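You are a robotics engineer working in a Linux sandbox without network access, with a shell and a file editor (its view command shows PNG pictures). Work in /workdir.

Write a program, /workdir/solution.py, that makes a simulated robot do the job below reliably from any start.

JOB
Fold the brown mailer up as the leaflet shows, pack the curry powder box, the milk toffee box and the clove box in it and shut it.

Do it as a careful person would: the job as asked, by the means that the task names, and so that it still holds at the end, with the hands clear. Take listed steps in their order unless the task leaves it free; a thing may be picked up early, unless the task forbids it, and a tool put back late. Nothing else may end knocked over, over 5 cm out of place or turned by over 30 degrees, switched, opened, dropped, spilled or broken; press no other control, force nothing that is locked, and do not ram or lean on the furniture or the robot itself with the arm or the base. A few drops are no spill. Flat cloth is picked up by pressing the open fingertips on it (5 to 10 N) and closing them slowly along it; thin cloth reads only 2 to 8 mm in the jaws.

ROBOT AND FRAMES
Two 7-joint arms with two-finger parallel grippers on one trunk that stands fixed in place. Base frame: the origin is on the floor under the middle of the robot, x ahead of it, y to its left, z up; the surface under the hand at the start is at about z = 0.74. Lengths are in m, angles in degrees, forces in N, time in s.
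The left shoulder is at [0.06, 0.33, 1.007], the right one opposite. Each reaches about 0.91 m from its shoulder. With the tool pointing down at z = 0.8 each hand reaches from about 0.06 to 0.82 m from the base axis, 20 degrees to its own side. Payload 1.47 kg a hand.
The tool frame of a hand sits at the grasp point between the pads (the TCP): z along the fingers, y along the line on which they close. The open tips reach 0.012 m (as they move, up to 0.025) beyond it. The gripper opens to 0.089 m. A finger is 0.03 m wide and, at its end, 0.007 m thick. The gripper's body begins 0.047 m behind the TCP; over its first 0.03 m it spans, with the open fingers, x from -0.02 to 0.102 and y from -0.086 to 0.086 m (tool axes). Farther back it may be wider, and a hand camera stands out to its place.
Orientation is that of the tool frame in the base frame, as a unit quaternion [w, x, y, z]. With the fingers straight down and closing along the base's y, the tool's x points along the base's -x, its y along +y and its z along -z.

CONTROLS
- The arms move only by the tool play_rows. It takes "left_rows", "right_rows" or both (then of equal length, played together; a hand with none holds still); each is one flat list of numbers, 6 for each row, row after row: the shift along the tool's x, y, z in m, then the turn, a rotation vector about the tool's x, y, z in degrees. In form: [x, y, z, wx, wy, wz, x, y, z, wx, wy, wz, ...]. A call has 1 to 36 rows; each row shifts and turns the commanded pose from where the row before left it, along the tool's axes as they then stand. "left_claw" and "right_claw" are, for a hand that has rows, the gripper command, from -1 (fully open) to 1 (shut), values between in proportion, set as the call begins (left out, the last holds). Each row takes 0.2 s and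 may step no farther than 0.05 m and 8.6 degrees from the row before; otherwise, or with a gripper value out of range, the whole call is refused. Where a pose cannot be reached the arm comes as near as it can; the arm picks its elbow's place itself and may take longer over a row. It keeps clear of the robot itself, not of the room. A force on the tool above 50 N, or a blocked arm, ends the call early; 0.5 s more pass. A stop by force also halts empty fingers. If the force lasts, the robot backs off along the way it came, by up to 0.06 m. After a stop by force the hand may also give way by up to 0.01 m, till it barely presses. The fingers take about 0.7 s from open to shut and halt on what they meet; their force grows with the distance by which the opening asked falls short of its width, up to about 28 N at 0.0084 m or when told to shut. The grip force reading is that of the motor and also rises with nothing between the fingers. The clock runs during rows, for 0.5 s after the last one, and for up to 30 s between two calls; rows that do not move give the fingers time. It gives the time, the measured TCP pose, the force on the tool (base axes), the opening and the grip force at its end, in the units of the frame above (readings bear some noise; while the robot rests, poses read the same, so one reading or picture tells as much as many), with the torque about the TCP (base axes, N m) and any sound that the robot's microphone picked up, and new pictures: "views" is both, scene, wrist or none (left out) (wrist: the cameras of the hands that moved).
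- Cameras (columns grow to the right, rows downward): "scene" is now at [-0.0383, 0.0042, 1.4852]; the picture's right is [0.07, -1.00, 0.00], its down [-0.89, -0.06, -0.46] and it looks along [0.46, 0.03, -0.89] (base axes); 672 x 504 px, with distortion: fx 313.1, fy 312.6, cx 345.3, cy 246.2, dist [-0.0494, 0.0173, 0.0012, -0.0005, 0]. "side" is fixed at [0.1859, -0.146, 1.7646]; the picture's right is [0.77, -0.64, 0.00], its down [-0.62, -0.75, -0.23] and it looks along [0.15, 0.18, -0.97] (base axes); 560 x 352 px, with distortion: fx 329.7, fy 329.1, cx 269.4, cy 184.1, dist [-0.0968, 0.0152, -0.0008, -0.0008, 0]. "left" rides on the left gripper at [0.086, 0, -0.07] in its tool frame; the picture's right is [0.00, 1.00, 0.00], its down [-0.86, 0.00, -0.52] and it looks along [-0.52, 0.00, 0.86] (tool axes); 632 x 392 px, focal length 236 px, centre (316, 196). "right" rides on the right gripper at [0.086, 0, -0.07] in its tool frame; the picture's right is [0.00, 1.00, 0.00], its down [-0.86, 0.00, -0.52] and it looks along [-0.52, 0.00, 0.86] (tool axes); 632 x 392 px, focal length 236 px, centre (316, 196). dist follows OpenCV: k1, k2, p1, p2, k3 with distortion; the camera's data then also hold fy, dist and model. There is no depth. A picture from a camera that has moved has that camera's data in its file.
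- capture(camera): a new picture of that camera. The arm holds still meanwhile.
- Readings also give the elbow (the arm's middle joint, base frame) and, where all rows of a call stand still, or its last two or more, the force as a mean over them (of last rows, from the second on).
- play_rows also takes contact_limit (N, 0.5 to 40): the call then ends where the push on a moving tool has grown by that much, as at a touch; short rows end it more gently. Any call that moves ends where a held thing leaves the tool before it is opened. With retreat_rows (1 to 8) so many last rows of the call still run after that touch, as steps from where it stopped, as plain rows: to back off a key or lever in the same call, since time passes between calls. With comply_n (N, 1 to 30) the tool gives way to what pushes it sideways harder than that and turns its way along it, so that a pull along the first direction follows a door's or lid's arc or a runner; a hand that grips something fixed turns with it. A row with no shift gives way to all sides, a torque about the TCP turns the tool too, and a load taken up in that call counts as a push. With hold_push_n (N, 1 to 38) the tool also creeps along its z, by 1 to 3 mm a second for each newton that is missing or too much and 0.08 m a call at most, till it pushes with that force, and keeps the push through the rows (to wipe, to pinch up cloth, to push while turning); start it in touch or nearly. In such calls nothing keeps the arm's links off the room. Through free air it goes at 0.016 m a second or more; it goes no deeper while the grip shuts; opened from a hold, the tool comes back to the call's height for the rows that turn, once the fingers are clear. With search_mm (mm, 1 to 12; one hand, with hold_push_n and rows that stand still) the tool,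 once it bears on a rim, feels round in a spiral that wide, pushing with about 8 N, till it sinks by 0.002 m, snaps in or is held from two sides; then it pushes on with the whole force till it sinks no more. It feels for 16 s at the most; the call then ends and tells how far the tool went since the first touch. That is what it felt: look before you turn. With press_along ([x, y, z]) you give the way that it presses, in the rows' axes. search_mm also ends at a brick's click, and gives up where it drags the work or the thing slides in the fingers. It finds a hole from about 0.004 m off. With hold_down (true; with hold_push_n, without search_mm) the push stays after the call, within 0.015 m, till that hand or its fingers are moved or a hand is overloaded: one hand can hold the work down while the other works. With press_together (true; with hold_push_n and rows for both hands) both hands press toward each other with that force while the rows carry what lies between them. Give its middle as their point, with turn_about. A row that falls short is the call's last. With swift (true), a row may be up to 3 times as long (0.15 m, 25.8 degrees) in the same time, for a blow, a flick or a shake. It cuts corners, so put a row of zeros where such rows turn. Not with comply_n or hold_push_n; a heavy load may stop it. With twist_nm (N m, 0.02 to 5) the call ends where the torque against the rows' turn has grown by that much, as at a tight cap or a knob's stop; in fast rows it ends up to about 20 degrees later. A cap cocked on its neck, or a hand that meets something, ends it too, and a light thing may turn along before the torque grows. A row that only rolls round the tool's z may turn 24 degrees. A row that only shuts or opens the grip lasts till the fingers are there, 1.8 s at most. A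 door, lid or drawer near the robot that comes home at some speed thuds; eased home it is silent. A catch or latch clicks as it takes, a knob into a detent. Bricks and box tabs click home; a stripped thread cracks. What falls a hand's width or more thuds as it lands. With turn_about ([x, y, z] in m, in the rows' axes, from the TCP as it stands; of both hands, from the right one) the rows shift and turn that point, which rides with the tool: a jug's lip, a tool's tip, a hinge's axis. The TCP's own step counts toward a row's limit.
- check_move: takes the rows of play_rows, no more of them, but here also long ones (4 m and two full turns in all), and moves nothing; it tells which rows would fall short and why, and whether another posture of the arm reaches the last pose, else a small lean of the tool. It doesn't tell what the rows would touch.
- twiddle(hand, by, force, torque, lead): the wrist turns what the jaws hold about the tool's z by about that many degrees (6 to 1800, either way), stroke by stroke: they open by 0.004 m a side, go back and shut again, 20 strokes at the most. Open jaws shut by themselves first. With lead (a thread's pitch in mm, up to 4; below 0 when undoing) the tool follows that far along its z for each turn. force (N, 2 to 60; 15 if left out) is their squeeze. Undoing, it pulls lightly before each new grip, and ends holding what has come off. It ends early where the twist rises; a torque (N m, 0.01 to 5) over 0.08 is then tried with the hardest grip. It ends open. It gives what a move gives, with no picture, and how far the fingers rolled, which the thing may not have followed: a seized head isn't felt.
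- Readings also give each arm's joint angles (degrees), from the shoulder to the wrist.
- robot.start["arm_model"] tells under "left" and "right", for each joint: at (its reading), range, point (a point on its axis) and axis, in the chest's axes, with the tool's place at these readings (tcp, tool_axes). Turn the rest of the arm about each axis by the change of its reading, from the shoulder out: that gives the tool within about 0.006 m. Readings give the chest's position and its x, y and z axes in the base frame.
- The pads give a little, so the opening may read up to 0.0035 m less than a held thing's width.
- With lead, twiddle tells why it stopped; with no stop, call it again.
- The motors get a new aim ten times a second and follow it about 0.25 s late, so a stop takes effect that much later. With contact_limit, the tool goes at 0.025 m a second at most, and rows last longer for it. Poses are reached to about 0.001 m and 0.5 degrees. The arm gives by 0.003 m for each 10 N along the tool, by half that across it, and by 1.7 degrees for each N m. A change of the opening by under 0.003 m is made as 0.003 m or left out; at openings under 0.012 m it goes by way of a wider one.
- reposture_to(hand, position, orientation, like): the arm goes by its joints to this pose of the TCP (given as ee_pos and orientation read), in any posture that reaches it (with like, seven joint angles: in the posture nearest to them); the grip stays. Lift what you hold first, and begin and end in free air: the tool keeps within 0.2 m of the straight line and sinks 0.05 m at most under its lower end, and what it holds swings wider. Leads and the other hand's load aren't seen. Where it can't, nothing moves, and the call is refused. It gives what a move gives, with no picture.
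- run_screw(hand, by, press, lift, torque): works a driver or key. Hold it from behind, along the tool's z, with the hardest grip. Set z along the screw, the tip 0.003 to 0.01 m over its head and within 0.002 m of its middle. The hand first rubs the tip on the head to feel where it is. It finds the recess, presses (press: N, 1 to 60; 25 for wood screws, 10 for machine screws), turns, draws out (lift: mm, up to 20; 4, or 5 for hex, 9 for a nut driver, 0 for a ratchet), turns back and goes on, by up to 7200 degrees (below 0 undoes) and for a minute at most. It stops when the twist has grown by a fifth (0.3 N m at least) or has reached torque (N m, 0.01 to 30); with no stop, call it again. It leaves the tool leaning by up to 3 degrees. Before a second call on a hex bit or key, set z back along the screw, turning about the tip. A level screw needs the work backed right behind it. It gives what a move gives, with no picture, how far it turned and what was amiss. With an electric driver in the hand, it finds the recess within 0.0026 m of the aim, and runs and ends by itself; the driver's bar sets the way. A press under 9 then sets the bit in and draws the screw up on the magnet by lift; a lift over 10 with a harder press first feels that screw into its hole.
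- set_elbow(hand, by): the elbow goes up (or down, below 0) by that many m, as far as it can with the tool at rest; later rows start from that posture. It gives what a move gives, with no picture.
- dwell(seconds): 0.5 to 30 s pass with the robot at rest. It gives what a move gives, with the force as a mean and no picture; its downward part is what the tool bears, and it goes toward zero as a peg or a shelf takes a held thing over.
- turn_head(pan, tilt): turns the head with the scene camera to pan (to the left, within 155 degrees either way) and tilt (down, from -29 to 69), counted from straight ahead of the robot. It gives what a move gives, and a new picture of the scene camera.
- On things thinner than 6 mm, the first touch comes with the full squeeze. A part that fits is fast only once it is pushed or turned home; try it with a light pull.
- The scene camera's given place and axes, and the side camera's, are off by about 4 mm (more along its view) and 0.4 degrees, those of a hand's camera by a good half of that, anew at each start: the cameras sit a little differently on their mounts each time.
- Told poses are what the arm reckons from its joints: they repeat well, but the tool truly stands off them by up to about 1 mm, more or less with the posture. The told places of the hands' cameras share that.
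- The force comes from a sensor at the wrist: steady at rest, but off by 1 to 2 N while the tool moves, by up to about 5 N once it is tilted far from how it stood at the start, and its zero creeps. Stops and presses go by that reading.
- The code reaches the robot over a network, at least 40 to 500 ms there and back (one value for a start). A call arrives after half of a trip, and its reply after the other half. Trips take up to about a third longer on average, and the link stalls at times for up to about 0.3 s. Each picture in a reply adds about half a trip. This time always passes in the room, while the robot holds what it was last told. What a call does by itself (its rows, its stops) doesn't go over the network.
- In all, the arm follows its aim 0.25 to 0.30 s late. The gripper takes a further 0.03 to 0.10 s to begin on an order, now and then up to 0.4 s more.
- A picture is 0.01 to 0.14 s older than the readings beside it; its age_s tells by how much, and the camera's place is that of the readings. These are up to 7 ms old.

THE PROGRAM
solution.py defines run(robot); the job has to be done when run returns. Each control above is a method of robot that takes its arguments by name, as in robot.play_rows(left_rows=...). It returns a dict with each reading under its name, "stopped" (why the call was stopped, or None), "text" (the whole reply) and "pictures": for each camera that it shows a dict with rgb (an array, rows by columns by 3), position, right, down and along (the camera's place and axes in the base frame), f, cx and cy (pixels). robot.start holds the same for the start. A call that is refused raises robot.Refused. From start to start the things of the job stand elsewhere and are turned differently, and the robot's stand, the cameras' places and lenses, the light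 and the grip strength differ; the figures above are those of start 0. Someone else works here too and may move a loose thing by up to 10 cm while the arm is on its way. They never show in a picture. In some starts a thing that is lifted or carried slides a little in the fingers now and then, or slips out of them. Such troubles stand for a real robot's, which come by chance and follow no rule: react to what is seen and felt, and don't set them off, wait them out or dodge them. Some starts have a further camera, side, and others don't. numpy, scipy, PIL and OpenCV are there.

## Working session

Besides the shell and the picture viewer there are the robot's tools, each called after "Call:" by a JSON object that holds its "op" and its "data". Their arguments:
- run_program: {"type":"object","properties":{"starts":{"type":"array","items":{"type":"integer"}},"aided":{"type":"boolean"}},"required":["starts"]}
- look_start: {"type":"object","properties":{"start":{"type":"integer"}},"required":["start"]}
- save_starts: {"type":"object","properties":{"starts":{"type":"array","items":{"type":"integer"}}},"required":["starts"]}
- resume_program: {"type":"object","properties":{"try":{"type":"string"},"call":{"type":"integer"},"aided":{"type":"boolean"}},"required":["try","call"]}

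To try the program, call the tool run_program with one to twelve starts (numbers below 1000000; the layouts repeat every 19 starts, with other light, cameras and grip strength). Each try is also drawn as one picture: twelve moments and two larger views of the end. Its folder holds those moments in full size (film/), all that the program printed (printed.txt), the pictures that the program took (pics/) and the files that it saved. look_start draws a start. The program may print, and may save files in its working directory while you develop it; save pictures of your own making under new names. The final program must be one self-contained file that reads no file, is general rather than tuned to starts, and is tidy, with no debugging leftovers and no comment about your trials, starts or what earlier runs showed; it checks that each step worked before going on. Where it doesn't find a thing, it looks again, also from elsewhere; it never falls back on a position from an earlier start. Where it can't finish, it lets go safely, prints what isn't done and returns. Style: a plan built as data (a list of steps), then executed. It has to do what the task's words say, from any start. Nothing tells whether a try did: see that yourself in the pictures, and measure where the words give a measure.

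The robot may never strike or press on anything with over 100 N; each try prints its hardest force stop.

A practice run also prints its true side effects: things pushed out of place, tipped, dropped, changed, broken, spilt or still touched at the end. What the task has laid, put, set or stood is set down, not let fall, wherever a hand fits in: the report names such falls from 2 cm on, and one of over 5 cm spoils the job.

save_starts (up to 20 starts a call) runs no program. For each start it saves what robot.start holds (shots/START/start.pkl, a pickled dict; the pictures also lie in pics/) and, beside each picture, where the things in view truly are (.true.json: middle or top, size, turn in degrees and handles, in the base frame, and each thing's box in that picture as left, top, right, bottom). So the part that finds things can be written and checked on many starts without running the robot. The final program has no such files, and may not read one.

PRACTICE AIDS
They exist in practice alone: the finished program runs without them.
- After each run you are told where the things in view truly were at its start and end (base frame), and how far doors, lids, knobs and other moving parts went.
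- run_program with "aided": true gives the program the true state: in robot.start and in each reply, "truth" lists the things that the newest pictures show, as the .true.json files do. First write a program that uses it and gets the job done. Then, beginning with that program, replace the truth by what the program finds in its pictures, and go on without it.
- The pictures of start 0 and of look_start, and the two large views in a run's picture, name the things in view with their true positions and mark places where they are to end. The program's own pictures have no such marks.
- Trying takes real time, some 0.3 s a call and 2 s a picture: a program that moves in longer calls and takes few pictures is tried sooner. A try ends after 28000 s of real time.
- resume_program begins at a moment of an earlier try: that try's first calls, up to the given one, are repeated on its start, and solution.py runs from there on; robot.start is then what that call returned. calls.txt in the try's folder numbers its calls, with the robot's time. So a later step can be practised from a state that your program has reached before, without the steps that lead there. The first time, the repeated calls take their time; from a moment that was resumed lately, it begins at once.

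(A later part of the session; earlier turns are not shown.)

```bash
cd /workdir && wc src/*.py && cat src/a_geometry.py src/c_arms.py src/d_table.py
```

```text
  155   775  6254 src/a_geometry.py
  230  1559 12289 src/b_vision.py
  190   895  8330 src/c_arms.py
  113   792  6247 src/d_table.py
  182   981  9054 src/e_job.py
  371  2004 15910 src/f_fold.py
  224  1248 10335 src/g_shut.py
   67   294  2676 src/h_check.py
   72   437  3689 src/i_plan.py
 1604  8985 74784 total
"""Fold a card mailer, pack three small boxes in it and shut it.

Lengths are in mm and angles in degrees. The mailer's frame lies under the middle of its floor:
u points to the lid, v to the left and z up from the table. A side is +1 (left) or -1 (right).
"""
import copy
from collections import namedtuple

import cv2
import numpy as np
from scipy import ndimage
from scipy.spatial.transform import Rotation

LEFT, RIGHT = 1, -1
SIDE_NAME = {LEFT: "left", RIGHT: "right"}


class Snag(Exception):
    """A step met something that it did not expect."""


# ---------------------------------------------------------------- geometry

def sin(angle):
    return np.sin(np.radians(angle))


def cos(angle):
    return np.cos(np.radians(angle))


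def about_z(angle):
    return np.array([[cos(angle), -sin(angle), 0], [sin(angle), cos(angle), 0], [0, 0, 1]])


def wrapped(angle, period=360):
    return (angle + period / 2) % period - period / 2


class Frame:
    """Level axes on the table."""

    def __init__(self, x, y, z, yaw):
        self.origin, self.yaw, self.axes = np.array([x, y, z], float), yaw, about_z(yaw)

    def turned(self, angle):
        return Frame(*self.origin, self.yaw + angle)

    def to_base(self, points):
        return self.origin + np.asarray(points, float) @ self.axes.T

    def from_base(self, points):
        return (np.asarray(points, float) - self.origin) @ self.axes


# A flat piece hinged on its parent at `hinge`; the outline's first axis points away from the hinge.
Panel = namedtuple("Panel", "parent hinge heading outline")


def mirrored(half):
    return half + [(a, -b) for a, b in reversed(half)]


def mailer_panels():
    panels = {
        "floor": Panel(None, (0, 0), 0, mirrored([(-56.5, 95.8), (56.5, 95.8)])),
        "front wall": Panel("floor", (-56.5, 0), 180, mirrored([(0, 92.4), (60.5, 92.4), (60.5, 10), (52, 4)])),
        "back wall": Panel("floor", (56.5, 0), 0, mirrored([(0, 92.4), (60.9, 92.4)])),
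        "lid": Panel("back wall", (60.9, 0), 0, mirrored([(0, 84.4), (109.6, 84.4)])),
        "flap": Panel("lid", (109.6, 0), 0, mirrored([(0, 80), (35, 80), (45, 77), (51.5, 70), (54, 61)])),
    }
    ear = [(0, 2.5), (52, 2.5), (52, 42), (27, 56), (0, 58)]
    wing = [(0, 2), (10, 5), (20, 10), (30, 18), (40, 30), (52, 51), (52, 84), (0, 102)]
    lining = mirrored([(0, 53), (58, 50.5), (58, 40), (60.5, 38), (60.5, 21), (58, 19)])
    for side, name in SIDE_NAME.items():
        for part, parent, sign, offset, outline in (("back ear", "back wall", side, 92.4, ear),
                                                    ("front ear", "front wall", -side, 92.4, ear),
                                                    ("wing", "lid", side, 84.4, wing)):
            panels[f"{name} {part}"] = Panel(parent, (0, sign * offset), 90 * sign,
                                             [(a, -sign * b) for a, b in outline])
        panels[f"{name} wall"] = Panel("floor", (0, side * 95.8), 90 * side, mirrored([(0, 58), (60.9, 58)]))
        panels[f"{name} ridge"] = Panel(f"{name} wall", (60.9, 0), 0, mirrored([(0, 53.5), (7, 53.5)]))
        panels[f"{name} lining"] = Panel(f"{name} ridge", (7, 0), 0, lining)
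    return panels


class Body:
    """A thing of hinged panels; `state` holds its place and the angle of each fold."""

    def __init__(self, panels, thickness, z):
        self.panels, self.thickness = panels, thickness
        self.state = dict.fromkeys(panels, 0.0) | {"x": 0.0, "y": 0.0, "z": z, "yaw": 0.0}
        rim = []
        for index, panel in enumerate(panels.values()):
            corners = np.array(panel.outline, float)
            for a, b in zip(corners, np.roll(corners, -1, 0)):
                length = np.linalg.norm(b - a)
                count = int(length / 4)
                rim += [[index, *(a + (b - a) * (k + 0.5) / count), *((b - a) / length)] for k in range(count)]
        self.rim = np.array(rim)

    def changed(self, changes):
        other = copy.copy(self)
        other.state = self.state | changes
        return other

    @property
    def place(self):
        return np.array([self.state[key] for key in ("x", "y", "yaw")])

    def moved(self, place):
        return self.changed(dict(zip(("x", "y", "yaw"), place)))

    @property
    def frame(self):
        return Frame(*(self.state[key] for key in ("x", "y", "z", "yaw")))

    def placements(self):
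        """The axes and the origin of each panel's middle plane, in the base frame."""
        frame, placed = self.frame, {}
        for name, panel in self.panels.items():
            axes, origin = placed[panel.parent] if panel.parent else (
                frame.axes, frame.to_base([0, 0, self.thickness / 2]))
            c, s = cos(self.state[name]), sin(self.state[name])
            placed[name] = (axes @ about_z(panel.heading) @ [[c, 0, -s], [0, 1, 0], [s, 0, c]],
                            origin + axes[:, :2] @ panel.hinge)
        return placed

    def corners(self):
        """The corners of both faces of each panel."""
        return {name: np.concatenate([origin + self.panels[name].outline @ axes[:, :2].T
                                      + axes[:, 2] * face * self.thickness for face in (-0.5, 0.5)])
                for name, (axes, origin) in self.placements().items()}

    def above(self, height):
        """The panels that reach higher than this."""
        return [name for name, corners in self.corners().items() if corners[:, 2].max() > self.state["z"] + height]

    def family(self, names):
        """These panels and all that hang on them."""
        members = []
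        for name, panel in self.panels.items():
            if name in names or panel.parent in members:
                members.append(name)
        return members

    def rim_points(self, picks, face, ahead=0):
        """Points on the panels' edges; face is -0.5 for the underside and 0.5 for the top."""
        axes, origins = (np.array(part) for part in zip(*self.placements().values()))
        rim = self.rim[picks]
        panel = rim[:, 0].astype(int)
        local = np.column_stack([rim[:, 1:3] + ahead * rim[:, 3:], np.ones(len(rim)) * face * self.thickness])
        return origins[panel] + np.einsum("nij,nj->ni", axes[panel], local)


# ---------------------------------------------------------------- arms

EASY_JOINTS = [50, -30, -20, 122, -10, 86, -145]


def attitude(azimuth, lean_x, lean_y):
    """The tool's axes. A hand's pose is [x, y, z, azimuth, lean x, lean y].

    The azimuth is that of the camera's side of the hand, and the lean is the way in which the top
    of the hand is tipped from upright.
    """
    tipped = Rotation.from_rotvec([-lean_y, lean_x, 0], degrees=True).as_matrix()
    return tipped @ about_z(azimuth) @ np.diag([1.0, -1, -1])


def finger_reach(gap):
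    """How far the fingertips stand out beyond the tool's centre at this opening."""
    return np.sqrt(55 ** 2 - (gap / 2 - 9) ** 2) - 29.4


class Slipped(Snag):
    """What the hand carried has left the fingers."""


class Hand:
    def __init__(self, arms, side):
        self.arms, self.side, self.name, self.camera = arms, side, SIDE_NAME[side], Camera()
        self.aim = np.array([0, 0, 0, -180.0 * side, 0, 0])
        self.resync()
        self.gap = self.opening()

    def reading(self, key):
        return self.arms.reply[f"{self.name}_{key}"]

    def opening(self):
        return 1000 * self.reading("finger_gap")

    def measured(self):
        axes = Rotation.from_quat(np.roll(self.reading("orientation"), -1)).as_matrix()
        up = -axes[:, 2]
        lean = up[:2] / max(np.hypot(*up[:2]), 1e-9) * np.degrees(np.arccos(np.clip(up[2], -1, 1)))
        level = attitude(0, *lean).T @ axes
        azimuth = self.aim[3] + wrapped(np.degrees(np.arctan2(-level[1, 0], level[0, 0])) - self.aim[3])
        return np.array([*(1000 * np.array(self.reading("ee_pos"))), azimuth, *lean])

    def resync(self):
        self.aim = self.measured()

    def tip(self, frame, at=(0, 0, 0)):
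        pose = self.measured()
        return frame.from_base(pose[:3] + attitude(*pose[3:]) @ np.add(at, [0, 0, finger_reach(self.opening())]))

    def force(self, frame):
        mean = self.arms.reply.get(f"{self.name}_mean force", self.reading("contact_force"))
        return np.array(mean) @ frame.axes

    def shifted(self, frame, *step):
        return self.aim + [*(frame.axes @ step), 0, 0, 0]

    def go(self, *poses, gap=None, **options):
        """Move through the poses, or stay; True if a touch ended the move."""
        return self.arms.play({self: poses}, {} if gap is None else {self: gap}, **options)

    def push(self, force, direction, *poses, **options):
        """Keep up a push in a direction of the base frame while moving through the poses."""
        along = attitude(*self.aim[3:]).T @ direction / np.linalg.norm(direction)
        self.go(*poses, hold_push_n=force, press_along=along.tolist(), exact=False, **options)
        self.resync()

    def bear_down(self, force, rest=8):
        self.push(force, [0, 0, -1], rest=rest, hold_down=True)

    def rise(self, height):
        self.resync()
        self.go(self.aim + [0, 0, 8, 0, 0, 0], self.aim + [0, 0, height, 0, 0, 0], step=20, exact=False)
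        self.resync()

    def twisted(self):
        """Whether the wrist is bent backward, which leaves the upright hand little room to turn."""
        return self.reading("joint angles")[5] < 0

    def reposture(self, pose):
        turn = np.roll(Rotation.from_matrix(attitude(*pose[3:])).as_quat(), 1)
        self.arms.call("reposture_to", hand=self.name, position=(pose[:3] / 1000).tolist(),
                       orientation=turn.tolist(), like=EASY_JOINTS)
        self.aim = pose
        self.resync()

    def release(self, gap):
        """Stop bearing down, then open the fingers."""
        load = self.reading("contact_force")[2]
        if load > 6:
            self.go(self.aim + [0, 0, 0.27 * load, 0, 0, 0], step=3, exact=False)
        self.go(gap=gap, rest=3, exact=False)
        self.resync()


class Stance:
    """Makes the poses that put the point `at` of a hand (tool axes, from between its tips) on places in a frame."""

    def __init__(self, hand, frame, azimuth, lean=(0, 0), at=(0, 0, 0), gap=0):
        self.hand, self.frame = hand, frame
        self.usual = {"azimuth": azimuth, "lean": lean, "at": at, "gap": gap}

    def __call__(self, *place, **changes):
        azimuth, lean, at, gap = (self.usual | changes).values()
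        angles = [azimuth + self.frame.yaw, *(self.frame.axes[:2, :2] @ lean)]
        centre = self.frame.to_base(place) - attitude(*angles) @ np.add(at, [0, 0, finger_reach(gap)])
        return np.array([*centre, *angles])


class Arms:
    MOST_ROWS = 36

    def __init__(self, robot):
        self.robot, self.reply, self.clicks = robot, robot.start, 0
        self.hands = {side: Hand(self, side) for side in (LEFT, RIGHT)}

    def call(self, control, **arguments):
        self.reply = getattr(self.robot, control)(**arguments)
        self.clicks += (self.reply.get("heard") or "").count("click")

    def dwell(self, seconds):
        self.call("dwell", seconds=seconds)

    @staticmethod
    def paths(goals, step, turn, rest):
        """For each hand the poses after each row, all hands passing their goals together."""
        paths = {hand: [hand.aim] for hand in goals}
        for index in range(max(map(len, goals.values()))):
            legs = {hand: (paths[hand][-1], poses[min(index, len(poses) - 1)] if len(poses) else hand.aim)
                    for hand, poses in goals.items()}
            rows = 1
            for a, b in legs.values():
                angle = np.degrees(Rotation.from_matrix(attitude(*a[3:]).T @ attitude(*b[3:])).magnitude())
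                angle = max(angle, np.linalg.norm(b[3:] - a[3:]))
                rows = max(rows, int(np.ceil(max(np.linalg.norm(b[:3] - a[:3]) / step, angle / turn) - 1e-6)))
            for hand, (a, b) in legs.items():
                paths[hand] += list(np.linspace(a, b, rows + 1)[1:])
        return {hand: path[1:] + path[-1:] * max(rest, len(path) == 1) for hand, path in paths.items()}

    def play(self, goals, gaps=None, step=40, turn=8, rest=0, touch=None, guard=None, carrying=False,
             exact=True, **options):
        """Move the hands through their goals in rows of at most step and turn, then rest for some rows.

        The move ends at a push of `touch` newtons and gives True; a push of `guard` newtons is a snag.
        """
        for hand, poses in goals.items():
            unloaded = np.linalg.norm(hand.reading("contact_force")) < 3.5
            if len(poses) and unloaded and np.linalg.norm((hand.measured() - hand.aim)[:3]) > 1.8:
                hand.resync()
        paths = self.paths(goals, step, turn, rest)
        if touch or guard:
            options["contact_limit"] = touch or guard
        for hand, gap in (gaps or {}).items():
            hand.gap = gap
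            options[f"{hand.name}_claw"] = float(np.interp(gap, [0, 17.5, 44.5, 88.9], [1, 0.6, 0, -1]))
        first, done, restarts = next(iter(paths)), 0, 0
        while done < len(paths[first]):
            for hand, path in paths.items():
                rows = []
                for pose in path[done:done + self.MOST_ROWS]:
                    axes = attitude(*hand.aim[3:])
                    rows += (axes.T @ (pose - hand.aim)[:3] / 1000).tolist()
                    rows += Rotation.from_matrix(axes.T @ attitude(*pose[3:])).as_rotvec(degrees=True).tolist()
                    hand.aim = pose
                options[f"{hand.name}_rows"] = rows
            self.call("play_rows", **options)
            stopped = self.reply["stopped"]
            if not stopped:
                done += self.MOST_ROWS
                continue
            for hand in paths:
                hand.resync()
            if touch and "as much as" in stopped:
                return True
            if "held thing" not in stopped or restarts == 4:
                raise Snag(stopped)
            if carrying:
                raise Slipped(stopped)
            restarts += 1
            done += int(np.argmin(np.linalg.norm(paths[first][done:done + self.MOST_ROWS] - first.aim, axis=1)))
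        for hand in paths:
            miss = hand.measured() - hand.aim
            if exact and (np.linalg.norm(miss[:3]) > 10 or np.linalg.norm(miss[3:]) > 6):
                hand.resync()
                raise Snag(f"the {hand.name} hand did not get where it was sent")
        return False


# ---------------------------------------------------------------- room on the table

# A patch of the mailer's frame that must be free from this height up.
Zone = namedtuple("Zone", "u v height")
# What a piece of work needs: how far the floor's middle lies behind the table's edge, free zones, and
# places (u, v, distance) of the left hand that must lie at least that far from its shoulder.
Needs = namedtuple("Needs", "depth zones cramped")
LEFT_SHOULDER = 60 + 330j
# Where both arms work well on the mailer (x, y, yaw), and the cost that is borne rather than move it.
HANDY_PLACE, HANDY_SPAN, STAYING_WORTH = np.array([390, 170, 0]), np.array([45, 60, 10]), 15


def carried(places, points):
    """For each place (x, y, yaw) of the mailer, where its points (u, v) lie, as complex numbers."""
    return (places[:, :1] + 1j * places[:, 1:2]
            + np.exp(1j * np.radians(places[:, 2:])) * (points[:, 0] + 1j * points[:, 1]))


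class Table:
    """How much room there is on the table at several heights, and where its front edge runs."""
    CELL = 5
    HEIGHTS = (3, 35, 65, 100, 150)

    def __init__(self, views, mailer, boxes):
        self.grid = level_grid(mailer.frame.origin + [100, 0, 0], 600, self.CELL)
        bare = [self.bare(view) for view in views]
        self.edge = self.front_edge(self.seen(views, bare, 0), mailer.frame.origin)
        for view, image in zip(views, bare):
            for body, grow in [(mailer, 5)] + [(box, 13) for box in boxes]:
                image += cv2.dilate(view.silhouette(body), np.ones((grow, grow))) * (view.lit > 0.5)
        free, self.room = self.depth(self.grid) < 12, {}
        for height in self.HEIGHTS:
            free = free | self.seen(views, bare, height)
            self.room[height] = self.distances(ndimage.binary_opening(~free, np.ones((2, 2))))

    @staticmethod
    def bare(view):
        alike = (abs(cv2.blur(view.warmth, (3, 3))) < 0.08) & (abs(cv2.blur(view.green, (3, 3))) < 0.05)
        alike[int(0.87 * view.shape[0]):] = False
        return ndimage.binary_opening(alike & (view.light > -0.9), np.ones((5, 5))).astype(np.float32)

    def seen(self, views, images, height):
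        """Where one of the views looks through the point at this height on to bare table."""
        return np.any([sample(image, view.project(self.grid + [0, 0, height])) > 0.9
                       for view, image in zip(views, images)], 0)

    def front_edge(self, bare, near):
        """Slope and offset of the edge's x over y."""
        bare = ndimage.binary_opening(bare, np.ones((5, 5)))
        x, y = self.grid[bare.argmax(0), 0, 0] - self.CELL / 2, self.grid[0, :, 1]
        usable = bare.any(0) & (abs(y - near[1]) < 400)
        x, y = x[usable], y[usable]
        lines = [(slope, offset) for slope in np.arange(-0.3, 0.3, 0.01) for offset in np.unique((x - slope * y) // 3 * 3)]
        slope, offset = max(lines, key=lambda line: np.sum(abs(x - np.polyval(line, y)) < 5))
        close = abs(x - slope * y - offset) < 8
        return np.polyfit(y[close], x[close], 1)

    def depth(self, points):
        """How far the points lie behind the front edge."""
        return points[..., 0] - np.polyval(self.edge, points[..., 1])

    def distances(self, taken):
        return self.CELL * (ndimage.distance_transform_edt(~taken) - ndimage.distance_transform_edt(taken))

    def box_room(self, boxes):
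        taken = np.zeros(self.grid.shape[:2], bool)
        taken[0, 0] = True
        for box in boxes:
            half = np.max(box.panels["box"].outline, 0)
            taken |= np.all(abs(box.frame.from_base(self.grid)[..., :2]) < half, -1)
        return self.distances(taken)

    def least(self, room, places, points):
        """For each place of the mailer, the least room at any of the points that go with it."""
        spots = carried(places, points)
        cells = [np.clip(np.round((part - start) / self.CELL).astype(int), 0, size - 1)
                 for part, start, size in zip((spots.real, spots.imag), self.grid[0, 0], room.shape)]
        return room[tuple(cells)].min(1)

    def crowding(self, places, zones, box_room):
        """For each place of the mailer, a cost for zones that come near fixed things or the boxes."""
        cost = np.zeros(len(places))
        for zone in zones:
            points = np.array([(u, v) for u in np.linspace(*zone.u, int(np.ptp(zone.u) / 14) + 2)
                               for v in np.linspace(*zone.v, int(np.ptp(zone.v) / 14) + 2)])
            on_rim = np.isin(points[:, 0], zone.u) | np.isin(points[:, 1], zone.v)
            points = np.concatenate([points[on_rim], points[~on_rim][::3]])
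            room = self.least(self.room[zone.height], places, points)
            cost += np.maximum(22 - room, 0) ** 2 / 4 + 10 * np.maximum(8 - room, 0) ** 2
            if zone.height == self.HEIGHTS[0]:
                room = self.least(box_room, places, points)
                cost += np.maximum(22 - room, 0) ** 2 / 8 + np.maximum(8 - room, 0) ** 2
        return cost

    def best_place(self, now, needs, footprint, boxes):
        """The place (x, y, yaw) to which the mailer should be drawn for a piece of work, or None if it may stay."""
        box_room = self.box_room(boxes)
        steps = np.mgrid[-160:161:8, -160:161:8, -24:25:4].reshape(3, -1).T
        places = np.vstack([now, steps + [now[0], now[1], 0]])
        cost = np.sum((np.maximum(abs(places - HANDY_PLACE) - HANDY_SPAN, 0) / [5, 5, 1]) ** 2, 1)
        cost += np.sum(((places - HANDY_PLACE) / [40, 60, 4]) ** 2, 1)
        cost += np.maximum(needs.depth - self.depth(places), 0) ** 2
        cramped = np.array(needs.cramped)
        cost += np.sum(np.maximum(cramped[:, 2] - abs(carried(places, cramped) - LEFT_SHOULDER), 0) ** 2, 1)
        cost += self.crowding(places, footprint + needs.zones, box_room)
        cost[0] -= STAYING_WORTH
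        best = np.argsort(cost)[:1500]
        on_way = [self.crowding(now + share * (places[best] - now), footprint, box_room) for share in (0.2, 0.4, 0.6, 0.8)]
        cost = cost[best] + np.maximum(np.max(on_way, 0) - self.crowding(places[:1], footprint, box_room), 0) / 2
        choice = best[cost.argmin()]
        return places[choice] if choice else None
```

```bash
cd /workdir && cat src/e_job.py src/f_fold.py
```

```text
# ---------------------------------------------------------------- what is known of the job, and looking

WORK_AREA = np.array([400.0, 100, 740])
CARD = 2.9
HIGH = 270


class Job:
    def __init__(self, robot):
        self.robot, self.arms = robot, Arms(robot)
        self.hands = self.arms.hands
        self.left, self.right = self.hands[LEFT], self.hands[RIGHT]
        self.head, self.mailer = Camera(), Body(mailer_panels(), CARD, WORK_AREA[2])
        self.table, self.boxes, self.packed, self.lost = None, {}, [], False

    @property
    def frame(self):
        return self.mailer.frame

    def note(self, folds):
        self.mailer = self.mailer.changed(folds)

    def view(self, hand):
        return View(self.robot.capture(camera=hand.name)["pictures"][hand.name], hand.camera, self.frame.origin)

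    def head_views(self):
        """Pictures from the head: as it stands, then turned to and fro."""
        yield View(self.robot.capture(camera="scene")["pictures"]["scene"], self.head, WORK_AREA)
        for pan, tilt in ((10, 60), (35, 58), (-20, 58), (10, 45)):
            yield View(self.robot.turn_head(pan=pan, tilt=tilt)["pictures"]["scene"], self.head, WORK_AREA)

    def perch_pose(self, hand, height=200):
        """Where a hand waits and looks from: beside the tray, clear of the lid and of the other hand."""
        return Stance(hand, self.frame, -180 * hand.side - self.frame.yaw)(-20, 150 * hand.side, height)

    def aside_pose(self, hand):
        return Stance(hand, Frame(*self.frame.origin, 0), -180 * hand.side)(0, 270 * hand.side, 320)

    def perch(self, hand, *by_way_of, height=200):
        """Take a hand that is clear of the work to its perch, turning it only once it is up there."""
        goal, last = self.perch_pose(hand, height), by_way_of[-1] if by_way_of else hand.aim
        if not by_way_of and not hand.gap and np.linalg.norm(goal - last) < 8:
            return
        hand.go(*by_way_of, np.array([*goal[:2], max(goal[2], last[2]), last[3], 0, 0]), gap=0, exact=False)
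        if hand.twisted():
            hand.go(np.array([*self.aside_pose(hand)[:3], *hand.aim[3:]]), exact=False)
            hand.reposture(self.aside_pose(hand))
        if np.linalg.norm(goal - hand.aim) > 3:
            hand.go(goal, exact=False)

    def let_go(self):
        """Free both hands from whatever they are at: back along the fingers, then up above everything."""
        self.lost = True
        for hand in sorted(self.hands.values(), key=lambda each: np.linalg.norm(each.reading("contact_force"))):
            hand.resync()
            if hand.tip(self.frame)[2] < 235:
                gripping = hand.opening() > hand.gap + 0.8
                hand.release(min(hand.opening() + 16 * gripping, 88))
                back = hand.aim - [*(70 * attitude(*hand.aim[3:])[:, 2]), 0, 0, 0]
                hand.go(back, step=10, exact=False)
                hand.rise(max(HIGH - hand.tip(self.frame)[2], 8))
            self.perch(hand, height=HIGH)

    def stand_aside(self):
        self.arms.play({hand: [np.array([*hand.aim[:2], self.aside_pose(hand)[2], *hand.aim[3:]]), self.aside_pose(hand)]
                        for hand in self.hands.values()}, exact=False)

    def search(self, middle, span, yaws):
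        """Find the mailer roughly, from the head."""
        best = (0.35, None)
        for view in self.head_views():
            best = max(best, search(self.mailer, view, middle, span, yaws), key=lambda trial: trial[0])
            if best[0] > 0.6:
                break
        if best[1] is None:
            raise Snag("the mailer is not to be seen")
        self.mailer = best[1]

    def fitted(self, view, mailer, doubtful):
        unsure = mailer.above(75) + mailer.family(doubtful)
        spread = {"x": 10, "y": 10, "yaw": 4} | {name: 4 for name in mailer.above(10) if name not in unsure}
        return fit(mailer, [view], spread, leave_out=unsure)

    def locate(self, hand, doubtful=()):
        """Find the mailer exactly from where a hand is now. Gives the view, and how far off the mailer was."""
        view, before = self.view(hand), self.mailer.place
        found = self.fitted(view, self.mailer, doubtful)
        if found.support < 0.7:
            rough = search(self.mailer, view, self.frame.origin, 130, self.frame.yaw + np.arange(-40, 41, 4))[1]
            found = max(found, self.fitted(view, rough, doubtful), key=lambda trial: trial.support)
        if found.support < 0.5 or max(found.doubt["x"], found.doubt["y"]) > 1.5:
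            raise Snag("the mailer does not look as it should")
        self.mailer = self.mailer.moved(found.body.place)
        return view, np.linalg.norm((self.mailer.place - before) * [1, 1, 2])

    def look(self, hand, height=200, doubtful=()):
        """Find the mailer from the hand's perch; failing that from higher up, and then from the head."""
        failures = 0
        for _ in range(6):
            high = self.lost
            self.perch(hand, height=HIGH if high else height)
            try:
                view, off = self.locate(hand, doubtful)
                self.lost = False
                if off < 25 and (failures or not high):
                    return view
            except Snag:
                failures, self.lost = failures + 1, True
                if failures == 2:
                    self.stand_aside()
                    self.search(self.frame.origin, 220, self.frame.yaw + np.arange(-60, 61, 5))
        raise Snag("the mailer does not look as it should")

    def confirm(self, hand):
        """Find the mailer once a hand is committed to it; a jump means that the hand stands wrong."""
        view, off = self.locate(hand)
        if off > 15:
            raise Snag("the mailer has moved")
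        return view

    def gauge(self, views, choices):
        """Note the choice of folds that explains the card in the views best; it takes clear signs to beat the first."""
        scores = np.zeros(len(choices))
        for view in views:
            masks = np.array([view.silhouette(self.mailer.changed(folds)) for folds in choices])
            change = masks - masks[0]
            scores += np.sum(change * (view.card - 0.5 * view.lit) - 0.1 * abs(change), (1, 2))
        scores[0] += 25
        self.note(choices[scores.argmax()])

    def update_boxes(self, view):
        """Note where this view shows the boxes that are still to be packed, and give their names."""
        found = {}
        for name in BOXES.keys() - self.packed:
            middle = self.boxes[name].frame.origin if name in self.boxes else self.frame.origin
            found[name] = find_box(name, view, self.mailer, middle, 150 if name in self.boxes else 550)
        self.boxes |= {name: box for name, box in found.items() if box}
        return [name for name, box in found.items() if box]

    def seek_box(self, name):
        """Find a box afresh: from the right hand's perch, then from elsewhere."""
        if name in self.update_boxes(self.look(self.right)):
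            return
        self.boxes.pop(name, None)
        for hand, azimuth, u, v in ((self.right, 90, 40, -230), (self.right, 0, 60, -280), (self.right, 150, -40, -330),
                                    (self.right, 0, 100, -120), (self.left, -90, 0, 170)):
            hand.go(self.perch_pose(hand, HIGH), Stance(hand, self.frame, azimuth)(u, v, HIGH), gap=88.9, exact=False)
            seen = self.update_boxes(self.view(hand))
            self.perch(hand)
            if name in seen:
                return
        raise Snag(f"the {name} is not to be seen")


def survey(job):
    """Find the blank, feel the table's height, true up the hands' cameras on the blank and map the table."""
    job.search(WORK_AREA, 320, range(-180, 180, 5))
    job.stand_aside()
    job.look(job.left)
    probe = Stance(job.left, job.frame, -180 - job.frame.yaw)
    job.left.go(probe(20, 40, 200), probe(20, 40, 45))
    if not job.left.go(probe(20, 40, -30), step=3, touch=2):
        raise Snag("no table was felt under the blank")
    job.note({"z": job.frame.origin[2] + job.left.tip(job.frame)[2] - CARD + 0.2})
    job.left.rise(200)
    level, views = Frame(*job.frame.to_base([60, 0, 0]), 0), []
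    for side, hand in job.hands.items():
        shots, across = [], 40 if side == LEFT else -110
        for azimuth, ahead, height in ((180, -60, 300), (90, 0, 250), (0, 30, 220)):
            hand.go(Stance(hand, level, -azimuth * side)(ahead, across, height), gap=88.9, rest=1, exact=False)
            shots.append(job.view(hand))
        hand.go(Stance(hand, level, -180 * side)(-60, 270 * side, 320), gap=0, exact=False)
        found = fit(job.mailer, shots, {"x": 20, "y": 20, "yaw": 5}, camera=hand.camera)
        if found.support < 0.8:
            hand.camera.mount = np.zeros(6)
            raise Snag("the views of the blank do not agree")
        job.mailer, views = found.body, views + shots
    for view in views:
        job.update_boxes(view)
    job.table = Table(views, job.mailer, job.boxes.values())


# ---------------------------------------------------------------- folding the tray

NEAR_EDGE = (-15, 0, 0)
CAMERA_EDGE = (15, 0, 0)
EAR_IN = 55
FINGER = np.array([(x, y * half, z) for x in (-15, 15) for y in (-1, 1) for half, z in ((6.5, 0), (12, -10))])


class Lever:
    """A hand at work on one wall: x points out from the floor's middle and y along the crease."""

    def __init__(self, hand, frame, heading, turn, gap):
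        self.hand, self.frame, self.turn, self.gap = hand, frame.turned(heading), turn, gap
        self.flip = np.array([cos(turn), cos(turn), 1])
        self.inward = -self.frame.axes[:, 0]

    def __call__(self, x, y, z, lean=(0, 0), spin=0, at=NEAR_EDGE):
        return Stance(self.hand, self.frame, self.turn + spin, lean, self.flip * at, self.gap)(x, y, z)

    def tip(self, at=NEAR_EDGE):
        return self.hand.tip(self.frame, self.flip * at)

    def force(self):
        return self.hand.force(self.frame)


def outer_face(hinge, along, angle):
    """The point (x, z) on the outside of a wall that stands at this angle."""
    return np.array([hinge + along * cos(angle) + 1.5 * sin(angle), 1.5 + along * sin(angle) - 1.5 * cos(angle)])


def pin(hand, stance, u, v, force):
    """Set the fingertips on the card and leave them pressing."""
    hand.go(stance(u, v, 40), step=25)
    hand.go(stance(u, v, 13), step=10)
    if not hand.go(stance(u, v, -4), step=3, touch=3):
        raise Snag("there is no card under the holding hand")
    hand.bear_down(force, rest=6)


def pry(lever, edge, y, force, lift, strides):
    """Walk two fingers in turn up the cut edge of flat card, pressing on it, until both are under it."""
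    hand, half = lever.hand, lever.gap / 2 + 3.5

    def corner(finger):
        return -15, finger * half, 0

    def on(finger, x, z, roll, spin):
        return lever(x, y - finger * half, z, (0, roll * finger), -spin * finger, corner(finger))

    hand.go(on(1, edge + 8, 32, 0, 4), gap=lever.gap, rest=1, step=25)
    hand.go(on(1, edge + 8, 6, 0, 4), step=5, guard=4)
    on_table = hand.go(on(1, edge + 8, -2.5, 0, 4), step=3, touch=2, exact=False)
    low = lever.tip(corner(1))[2] + 0.6 if on_table else 0.8
    hand.go(on(1, edge + 7, low, 0, 4))
    if not hand.go(on(1, edge - 8, low, 0, 4), step=2, touch=2):
        raise Snag("the card's edge was not felt")
    hand.push(force, lever.inward, rest=4)
    roll, finger = np.degrees(np.arcsin(lift / (lever.gap + 10))), 1
    for _ in range(strides):
        x = lever.tip(corner(finger))[0]
        hand.push(force, lever.inward, on(finger, x, low + lift, roll, 4), on(finger, x, low + lift, roll, 0),
                  on(-finger, x, low + 0.3, -roll, 4), step=1, turn=1.5)
        finger = -finger
    x = lever.tip(corner(finger))[0]
    hand.push(force, lever.inward, on(finger, x, low + 1, 0, 4), on(finger, x, low + 1, 0, 0), step=1.5, turn=2)


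def lift_edge(lever, y, length, force, angles):
    """Raise the edge that leans on the fingers through these angles about its crease, keeping a light push on it."""
    for before, angle in zip(angles, angles[1:]):
        x, z = lever.tip()[::2] + outer_face(0, length, angle) - outer_face(0, length, before)
        lever.hand.push(force, lever.inward, lever(x, y, z), step=1 + length / 120)


def raise_front_wall(job):
    holder, hand, y = job.left, job.right, 42
    job.look(hand)
    stance = Stance(holder, job.frame, 0, (8, 35))
    job.perch(holder)
    holder.go(stance(32, 120, 200, lean=(0, 0)), stance(32, 20, 100))
    job.arms.call("set_elbow", hand=holder.name, by=0.1)
    pin(holder, stance, 28, 20, 26)
    job.confirm(hand)
    lever = Lever(hand, job.frame, 180, 0, 40)
    hand.go(lever(125, 130, 130), lever(125, y, 60), gap=lever.gap)
    pry(lever, 117, y, 6, lift=6, strides=3)
    lift_edge(lever, y, 60.5, 5, (15, 30, 45, 58))

    def against(angle):
        x, z = outer_face(52, 52, angle)
        return lever(x, y, z)

    hand.go(lever(outer_face(52, 60.5, 70)[0], y, 46), *map(against, range(90, 151, 10)), step=5, rest=2)
    job.arms.dwell(6)
    hand.go(*map(against, range(140, 89, -10)), lever(85, y, 50), lever(90, y, 75), step=8)
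    job.perch(hand, lever(90, 140, 100))
    holder.rise(100)
    job.perch(holder)


def footprint(job):
    """The zones that the mailer itself takes up on the table."""
    zones = []
    for corners in job.mailer.corners().values():
        low, high = job.frame.from_base(corners).min(0), job.frame.from_base(corners).max(0)
        if low[2] < 20 and min(high[:2] - low[:2]) > 20:
            zones.append(Zone((low[0], high[0]), (low[1], high[1]), Table.HEIGHTS[0]))
    return zones


def make_room(job, needs):
    """Draw the mailer along by one of its walls if a piece of work needs it elsewhere."""
    for _ in range(3):
        job.update_boxes(job.look(job.right))
        goal = job.table.best_place(job.mailer.place, needs, footprint(job), job.boxes.values())
        if goal is None:
            return
        if job.mailer.state["left wall"] > 85:
            hand = job.left
            job.look(hand)
            grip = grip_side_wall(job, LEFT, -10, 24, -10)
        else:
            hand, grip = job.right, grip_front_wall(job)
        places = np.linspace(job.mailer.place, goal, 6)[1:]
        hand.go(*(grip(job.mailer.moved(place).frame) for place in places), step=10, turn=3, rest=2)
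        job.mailer = job.mailer.moved(goal)
        hand.release(32)
        hand.rise(110)
        job.look(hand)
        if np.linalg.norm((job.mailer.place - goal) * [1, 1, 2]) < 15:
            return


def grip_front_wall(job):
    """The right hand takes hold of the front wall. Gives the grip's pose for any frame."""
    hand = job.right

    def grip(frame, z=28):
        return Stance(hand, frame, 90, (0, -10))(-59, -40, z)

    hand.go(grip(job.frame, 160), grip(job.frame, 80), gap=34)
    hand.go(grip(job.frame), step=5, guard=4)
    grasp(hand, 1, 6)
    return grip


def grasp(hand, least, most, *poses):
    hand.go(*poses, gap=0, rest=5)
    if not least - 1 < hand.opening() < most:
        raise Snag(f"the {hand.name} fingers shut to {hand.opening():.0f} mm, not on what they should")


def raise_back_wall(job):
    """Lift the back wall by the far end of the lid, then crease it from behind."""
    holder, hand, y, hinge, length = job.right, job.left, -35, 55, 224.3
    job.look(holder)
    stance = Stance(holder, job.frame, -90, (0, -24), CAMERA_EDGE, gap=60)
    holder.go(stance(-10, -176, 200, lean=(0, 0)), stance(-10, -176, 130), gap=60)
    pin(holder, stance, -10, -176, 30)
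    job.perch(hand)
    job.confirm(hand)
    lever, angle = Lever(hand, job.frame, 0, -180, 40), job.mailer.state["back wall"]

    def under_edge(angle, away=0):
        return lever(hinge + length * cos(angle) + away, y, length * sin(angle) - np.interp(angle, [45, 90], [24, 14]))

    def behind(angle, along, spin=180):
        x, z = outer_face(hinge, along, angle)
        return lever(x + 15, y, z, spin=spin, at=(0, 0, 0))

    above = max(200, length * sin(angle) + 45)
    hand.go(lever(-20, 165, above), lever(hinge + length * cos(angle) + 20, y, above), gap=lever.gap)
    if angle < 10:
        pry(lever, 281, y, 3, lift=11, strides=3)
    else:
        hand.go(under_edge(angle, 20), step=10)
    if angle < 45:
        lift_edge(lever, y, length, 2, [max(angle, 7) - 0.5, *np.linspace(max(angle, 7), 45, 6)])
        angle = np.degrees(np.arccos(np.clip((lever.tip()[0] - hinge) / length, 0, 1)))
    hand.go(*map(under_edge, np.linspace(angle + 5, 85, 5)), step=6, rest=3)
    hand.go(*(behind(angle, 205, 0) for angle in (95, 105, 115)), step=12)
    hand.go(behind(120, 205), gap=0)
    hand.go(behind(122, 150), behind(120, 100), behind(120, 52), step=10)
    hand.go(behind(130, 52), behind(138, 52), step=4, rest=2)
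    hand.push(11, lever.frame.axes @ [-sin(140), 0, cos(140)], rest=36)
    clear = Stance(hand, job.frame, 0)
    hand.go(*(behind(angle, 52) for angle in (140, 125, 115)), clear(75, y, 50, lean=(5, 0)),
            clear(130, y, 55, lean=(5, 0)), step=10)
    job.perch(hand, clear(130, y, 265))
    holder.rise(130)
    job.perch(holder)


def fold_ear(job, side, end):
    """Push an ear of the back wall (end 1) or the front wall (end -1) well past square, so that it stays in."""
    hand, angles = job.hands[side], [30, 40, 60, 90, 110, 130]

    def against(angle, away=0):
        if end < 0:
            azimuth, lean = (-135, (0, 8)) if side == LEFT else (-45, (-10, -10))
        else:
            azimuth = side * np.interp(angle, angles, [5, 15, 20, 30, 30, 30])
            lean = (np.interp(angle, angles, [-26, -24, -22, -20, -22, -16]),
                    side * np.interp(angle, angles, [38, 35, 35, 35, 38, 42]))
        corners = FINGER @ attitude(azimuth, *lean).T
        along = np.array([-end * sin(angle), side * cos(angle), 0])
        normal = np.array([end * cos(angle), side * sin(angle), 0])
        corner = corners[np.argmin(corners @ normal)]
        out = np.interp(angle, [60, 80], [45, 41]) if end > 0 else 39
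        place = ([end * 57.5, side * 92.4, 7 - corners[:, 2].min()]
                 + along * (out - 0.7 * corner @ along) + normal * (1.5 + away - corner @ normal))
        return Stance(hand, job.frame, azimuth, lean)(*place)

    ready = against(-12, 6)
    outside = [ready + [*(job.frame.axes @ [0, side * out, up]), 0, 0, 0] for out, up in ((70, 130), (30, 25))]
    hand.go(np.array([*job.perch_pose(hand)[:3], ready[3], 0, 0]), outside[0], gap=0)
    hand.go(outside[1], step=25)
    hand.go(ready, step=8)
    hand.go(*map(against, (0, 15, 30, 45, 60, 75, 90, 105, 120, 130, 138)), step=6, rest=2)
    job.arms.dwell(5)
    hand.go(*map(against, (125, 110, 95, 80)), against(68, 4), step=8)
    hand.go(hand.shifted(job.frame, -25 * (end > 0), 60 * side, 80), step=20)


def fold_ears(job, side):
    holder, hand = job.hands[-side], job.hands[side]
    job.look(holder)
    azimuth, lean, u, v = (-180, (-5, 4), -30, 40) if holder.side == LEFT else (-90, (-5, -12), -4, -55)
    stance = Stance(holder, job.frame, azimuth, lean, CAMERA_EDGE)
    job.perch(hand)
    holder.go(stance(-40, 130 * holder.side, 200), stance(u, v, 90))
    pin(holder, stance, u, v, 25)
    job.confirm(hand)
    for end, name in ((1, "back"), (-1, "front")):
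        if job.mailer.state[f"{hand.name} {name} ear"] < EAR_IN:
            fold_ear(job, side, end)
    job.perch(hand)
    holder.rise(80)
    job.perch(holder)


def hold_front_wall(job):
    """The right hand holds the front wall upright and the floor down."""
    hand = job.right
    stance = Stance(hand, job.frame, -90, (0, -6), CAMERA_EDGE)
    hand.go(stance(-60, -55, max(hand.tip(job.frame)[2], 100)), stance(-60, -55, 80), gap=34)
    hand.go(stance(-60, -55, 40), stance(-56.5, -55, 8), step=10)
    grasp(hand, 1, 6, stance(-56.5, -55, 6))
    hand.bear_down(22, rest=12)


def grip_side_wall(job, side, u, z, lean):
    """The hand of this side takes hold of its finished wall. Gives the grip's pose for any frame."""
    hand = job.hands[side]

    def grip(frame, height=z):
        return Stance(hand, frame, -180 * side, (lean, 0))(u, side * 92.3, height)

    hand.go(grip(job.frame, 130) + [*job.frame.axes @ [-20, 0, 0], 0, 0, 0], grip(job.frame, 80), gap=30)
    hand.go(grip(job.frame), step=10, guard=8)
    grasp(hand, 7, 13)
    return grip


def let_go_of_wall(job, hand):
    hand.release(30)
    hand.rise(100)


def lining_face(angle, along, wall):
    """The point (v, z) on the outside of the lining, when it has turned this far down from upright."""
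    return np.array([95.8 - 7 * sin(wall) - along * sin(angle) + 1.5 * cos(angle),
                     62.4 + 7 * cos(wall) + along * cos(angle) + 1.5 * sin(angle)])


def astride(job, side):
    """Makes poses of a hand over its side wall, from the place (v, z) of its inner finger and the opening."""
    stance = Stance(job.hands[side], job.frame, -180 * side, (-8, 0))
    return lambda v, z, gap=0: stance(-2, side * (v + gap / 2), z, gap=gap)


def lift_side_wall(job, side):
    """Raise a side wall and turn its lining over the ears until it lies level."""
    hand, over = job.hands[side], astride(job, side)
    lever = Lever(hand, job.frame, 90 * side, -180 * side, 52)
    hand.go(lever(170, 0, 200), lever(232, 0, 130), gap=lever.gap)
    pry(lever, 224.5, 0, 3.5, lift=9, strides=3)
    hinge = lever.tip()[0] - 124.5
    for angles in ((12, 14, 16, 18), (24, 30), (40, 50, 60, 68)):
        hand.go(*(lever(hinge + 126 * cos(angle), 0, 127 * sin(angle), at=(-15, 0, -21),
                        lean=(np.interp(angle, [10, 18, 40, 68], [0, 35, 35, 0]), 0)) for angle in angles),
                step=6, turn=5, rest=2)
    x, _, z = lever.tip()
    hand.go(*(Stance(hand, job.frame, -side * (90 + spin), (-8 * spin / 90, 0))(
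        -2, side * (x + 15 * cos(spin) + 12 * sin(spin)), z) for spin in range(0, 91, 15)), gap=0, step=8)
    hand.go(over(135, 95), over(116, 92), step=6)
    hand.go(*(over(*lining_face(angle, 21, max(angle - 12, angle / 2)) + [6.5, 1]) for angle in (15, 35, 55, 75, 90)),
            step=4, rest=2)


def lock_side_wall(job, side):
    """Straddle the wall, bring its lining down inside, squeeze it in and press its tabs into the floor."""
    hand, over, clicks = job.hands[side], astride(job, side), job.arms.clicks
    hand.go(over(70, 72), over(60, 76), step=4, rest=2)
    for gap in (14, 25, 36, 47, 56):
        hand.go(over(60 - 0.08 * gap, 76, gap), gap=gap, step=8)
    idle, out = hand.force(job.frame), 0

    def leaning():
        """How much farther out the wall stands, by its push on the outer finger."""
        return np.clip(0.4 * (side * (hand.force(job.frame) - idle)[1] - 1), 0, 3)

    hand.go(over(53, 66, 56), over(50, 57, 56), step=4, rest=2)
    for angle, along in ((115, 43), (130, 45), (143, 49), (153, 52), (160, 52)):
        v, z = lining_face(angle, along, 88) + [0, 1]
        hand.go(over(v + out, z, 99.5 - v), gap=99.5 - v, step=4, rest=2)
        out += leaning()
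    for gap in (23, 17, 11, 0, 0, 0, 0):
        z += np.clip(0.4 * (hand.force(job.frame)[2] + 1), 0, 3)
        hand.go(over(98 + out - max(gap, 10), z, max(gap, 10)), gap=gap, step=2, rest=3)
        out += leaning()
        if hand.opening() < 10.2:
            break
    hand.release(24)
    hand.go(over(80.3 + out, 85, 24), step=10, exact=False)
    hand.go(over(91.5 + out, 80), gap=0, rest=3)
    hand.go(over(91.5 + out, 58), step=3, touch=3)
    hand.push(24 if job.arms.clicks < clicks + 2 else 12, [0, 0, -1], rest=12)
    hand.rise(70)


def fold_left_wall(job):
    """The first side wall closes only while the front wall and the back wall are held upright."""
    holder, hand = job.right, job.left
    job.look(holder)
    job.perch(hand)
    holder.go(Stance(holder, job.frame, -90)(-40, -130, 200))
    hold_front_wall(job)
    job.confirm(hand)
    lift_side_wall(job, LEFT)
    let_go_of_wall(job, holder)
    behind = Stance(holder, job.frame, -90, (0, -22))
    round_lid = [behind(-60, -70, 130), behind(-30, -160, 200), behind(165, -160, 200), behind(165, -55, 200)]
    holder.go(*round_lid, gap=0)
    holder.go(behind(47, -55, 200), step=10, rest=2)
    hand.go(astride(job, LEFT)(74, 64), step=2, rest=2)
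    holder.go(behind(110, -55, 200), step=15)
    holder.go(*reversed(round_lid))
    hold_front_wall(job)
    lock_side_wall(job, LEFT)
    job.perch(hand)
    let_go_of_wall(job, holder)
    job.perch(holder)


def fold_right_wall(job):
    holder, hand = job.left, job.right
    job.look(holder)
    grip_side_wall(job, LEFT, -4, 11, -10)
    holder.bear_down(20, rest=12)
    job.perch(hand)
    job.confirm(hand)
    lift_side_wall(job, RIGHT)
    hand.go(astride(job, RIGHT)(74, 64), step=2, rest=2)
    lock_side_wall(job, RIGHT)
    job.perch(hand)
    let_go_of_wall(job, holder)
    job.perch(holder)
```

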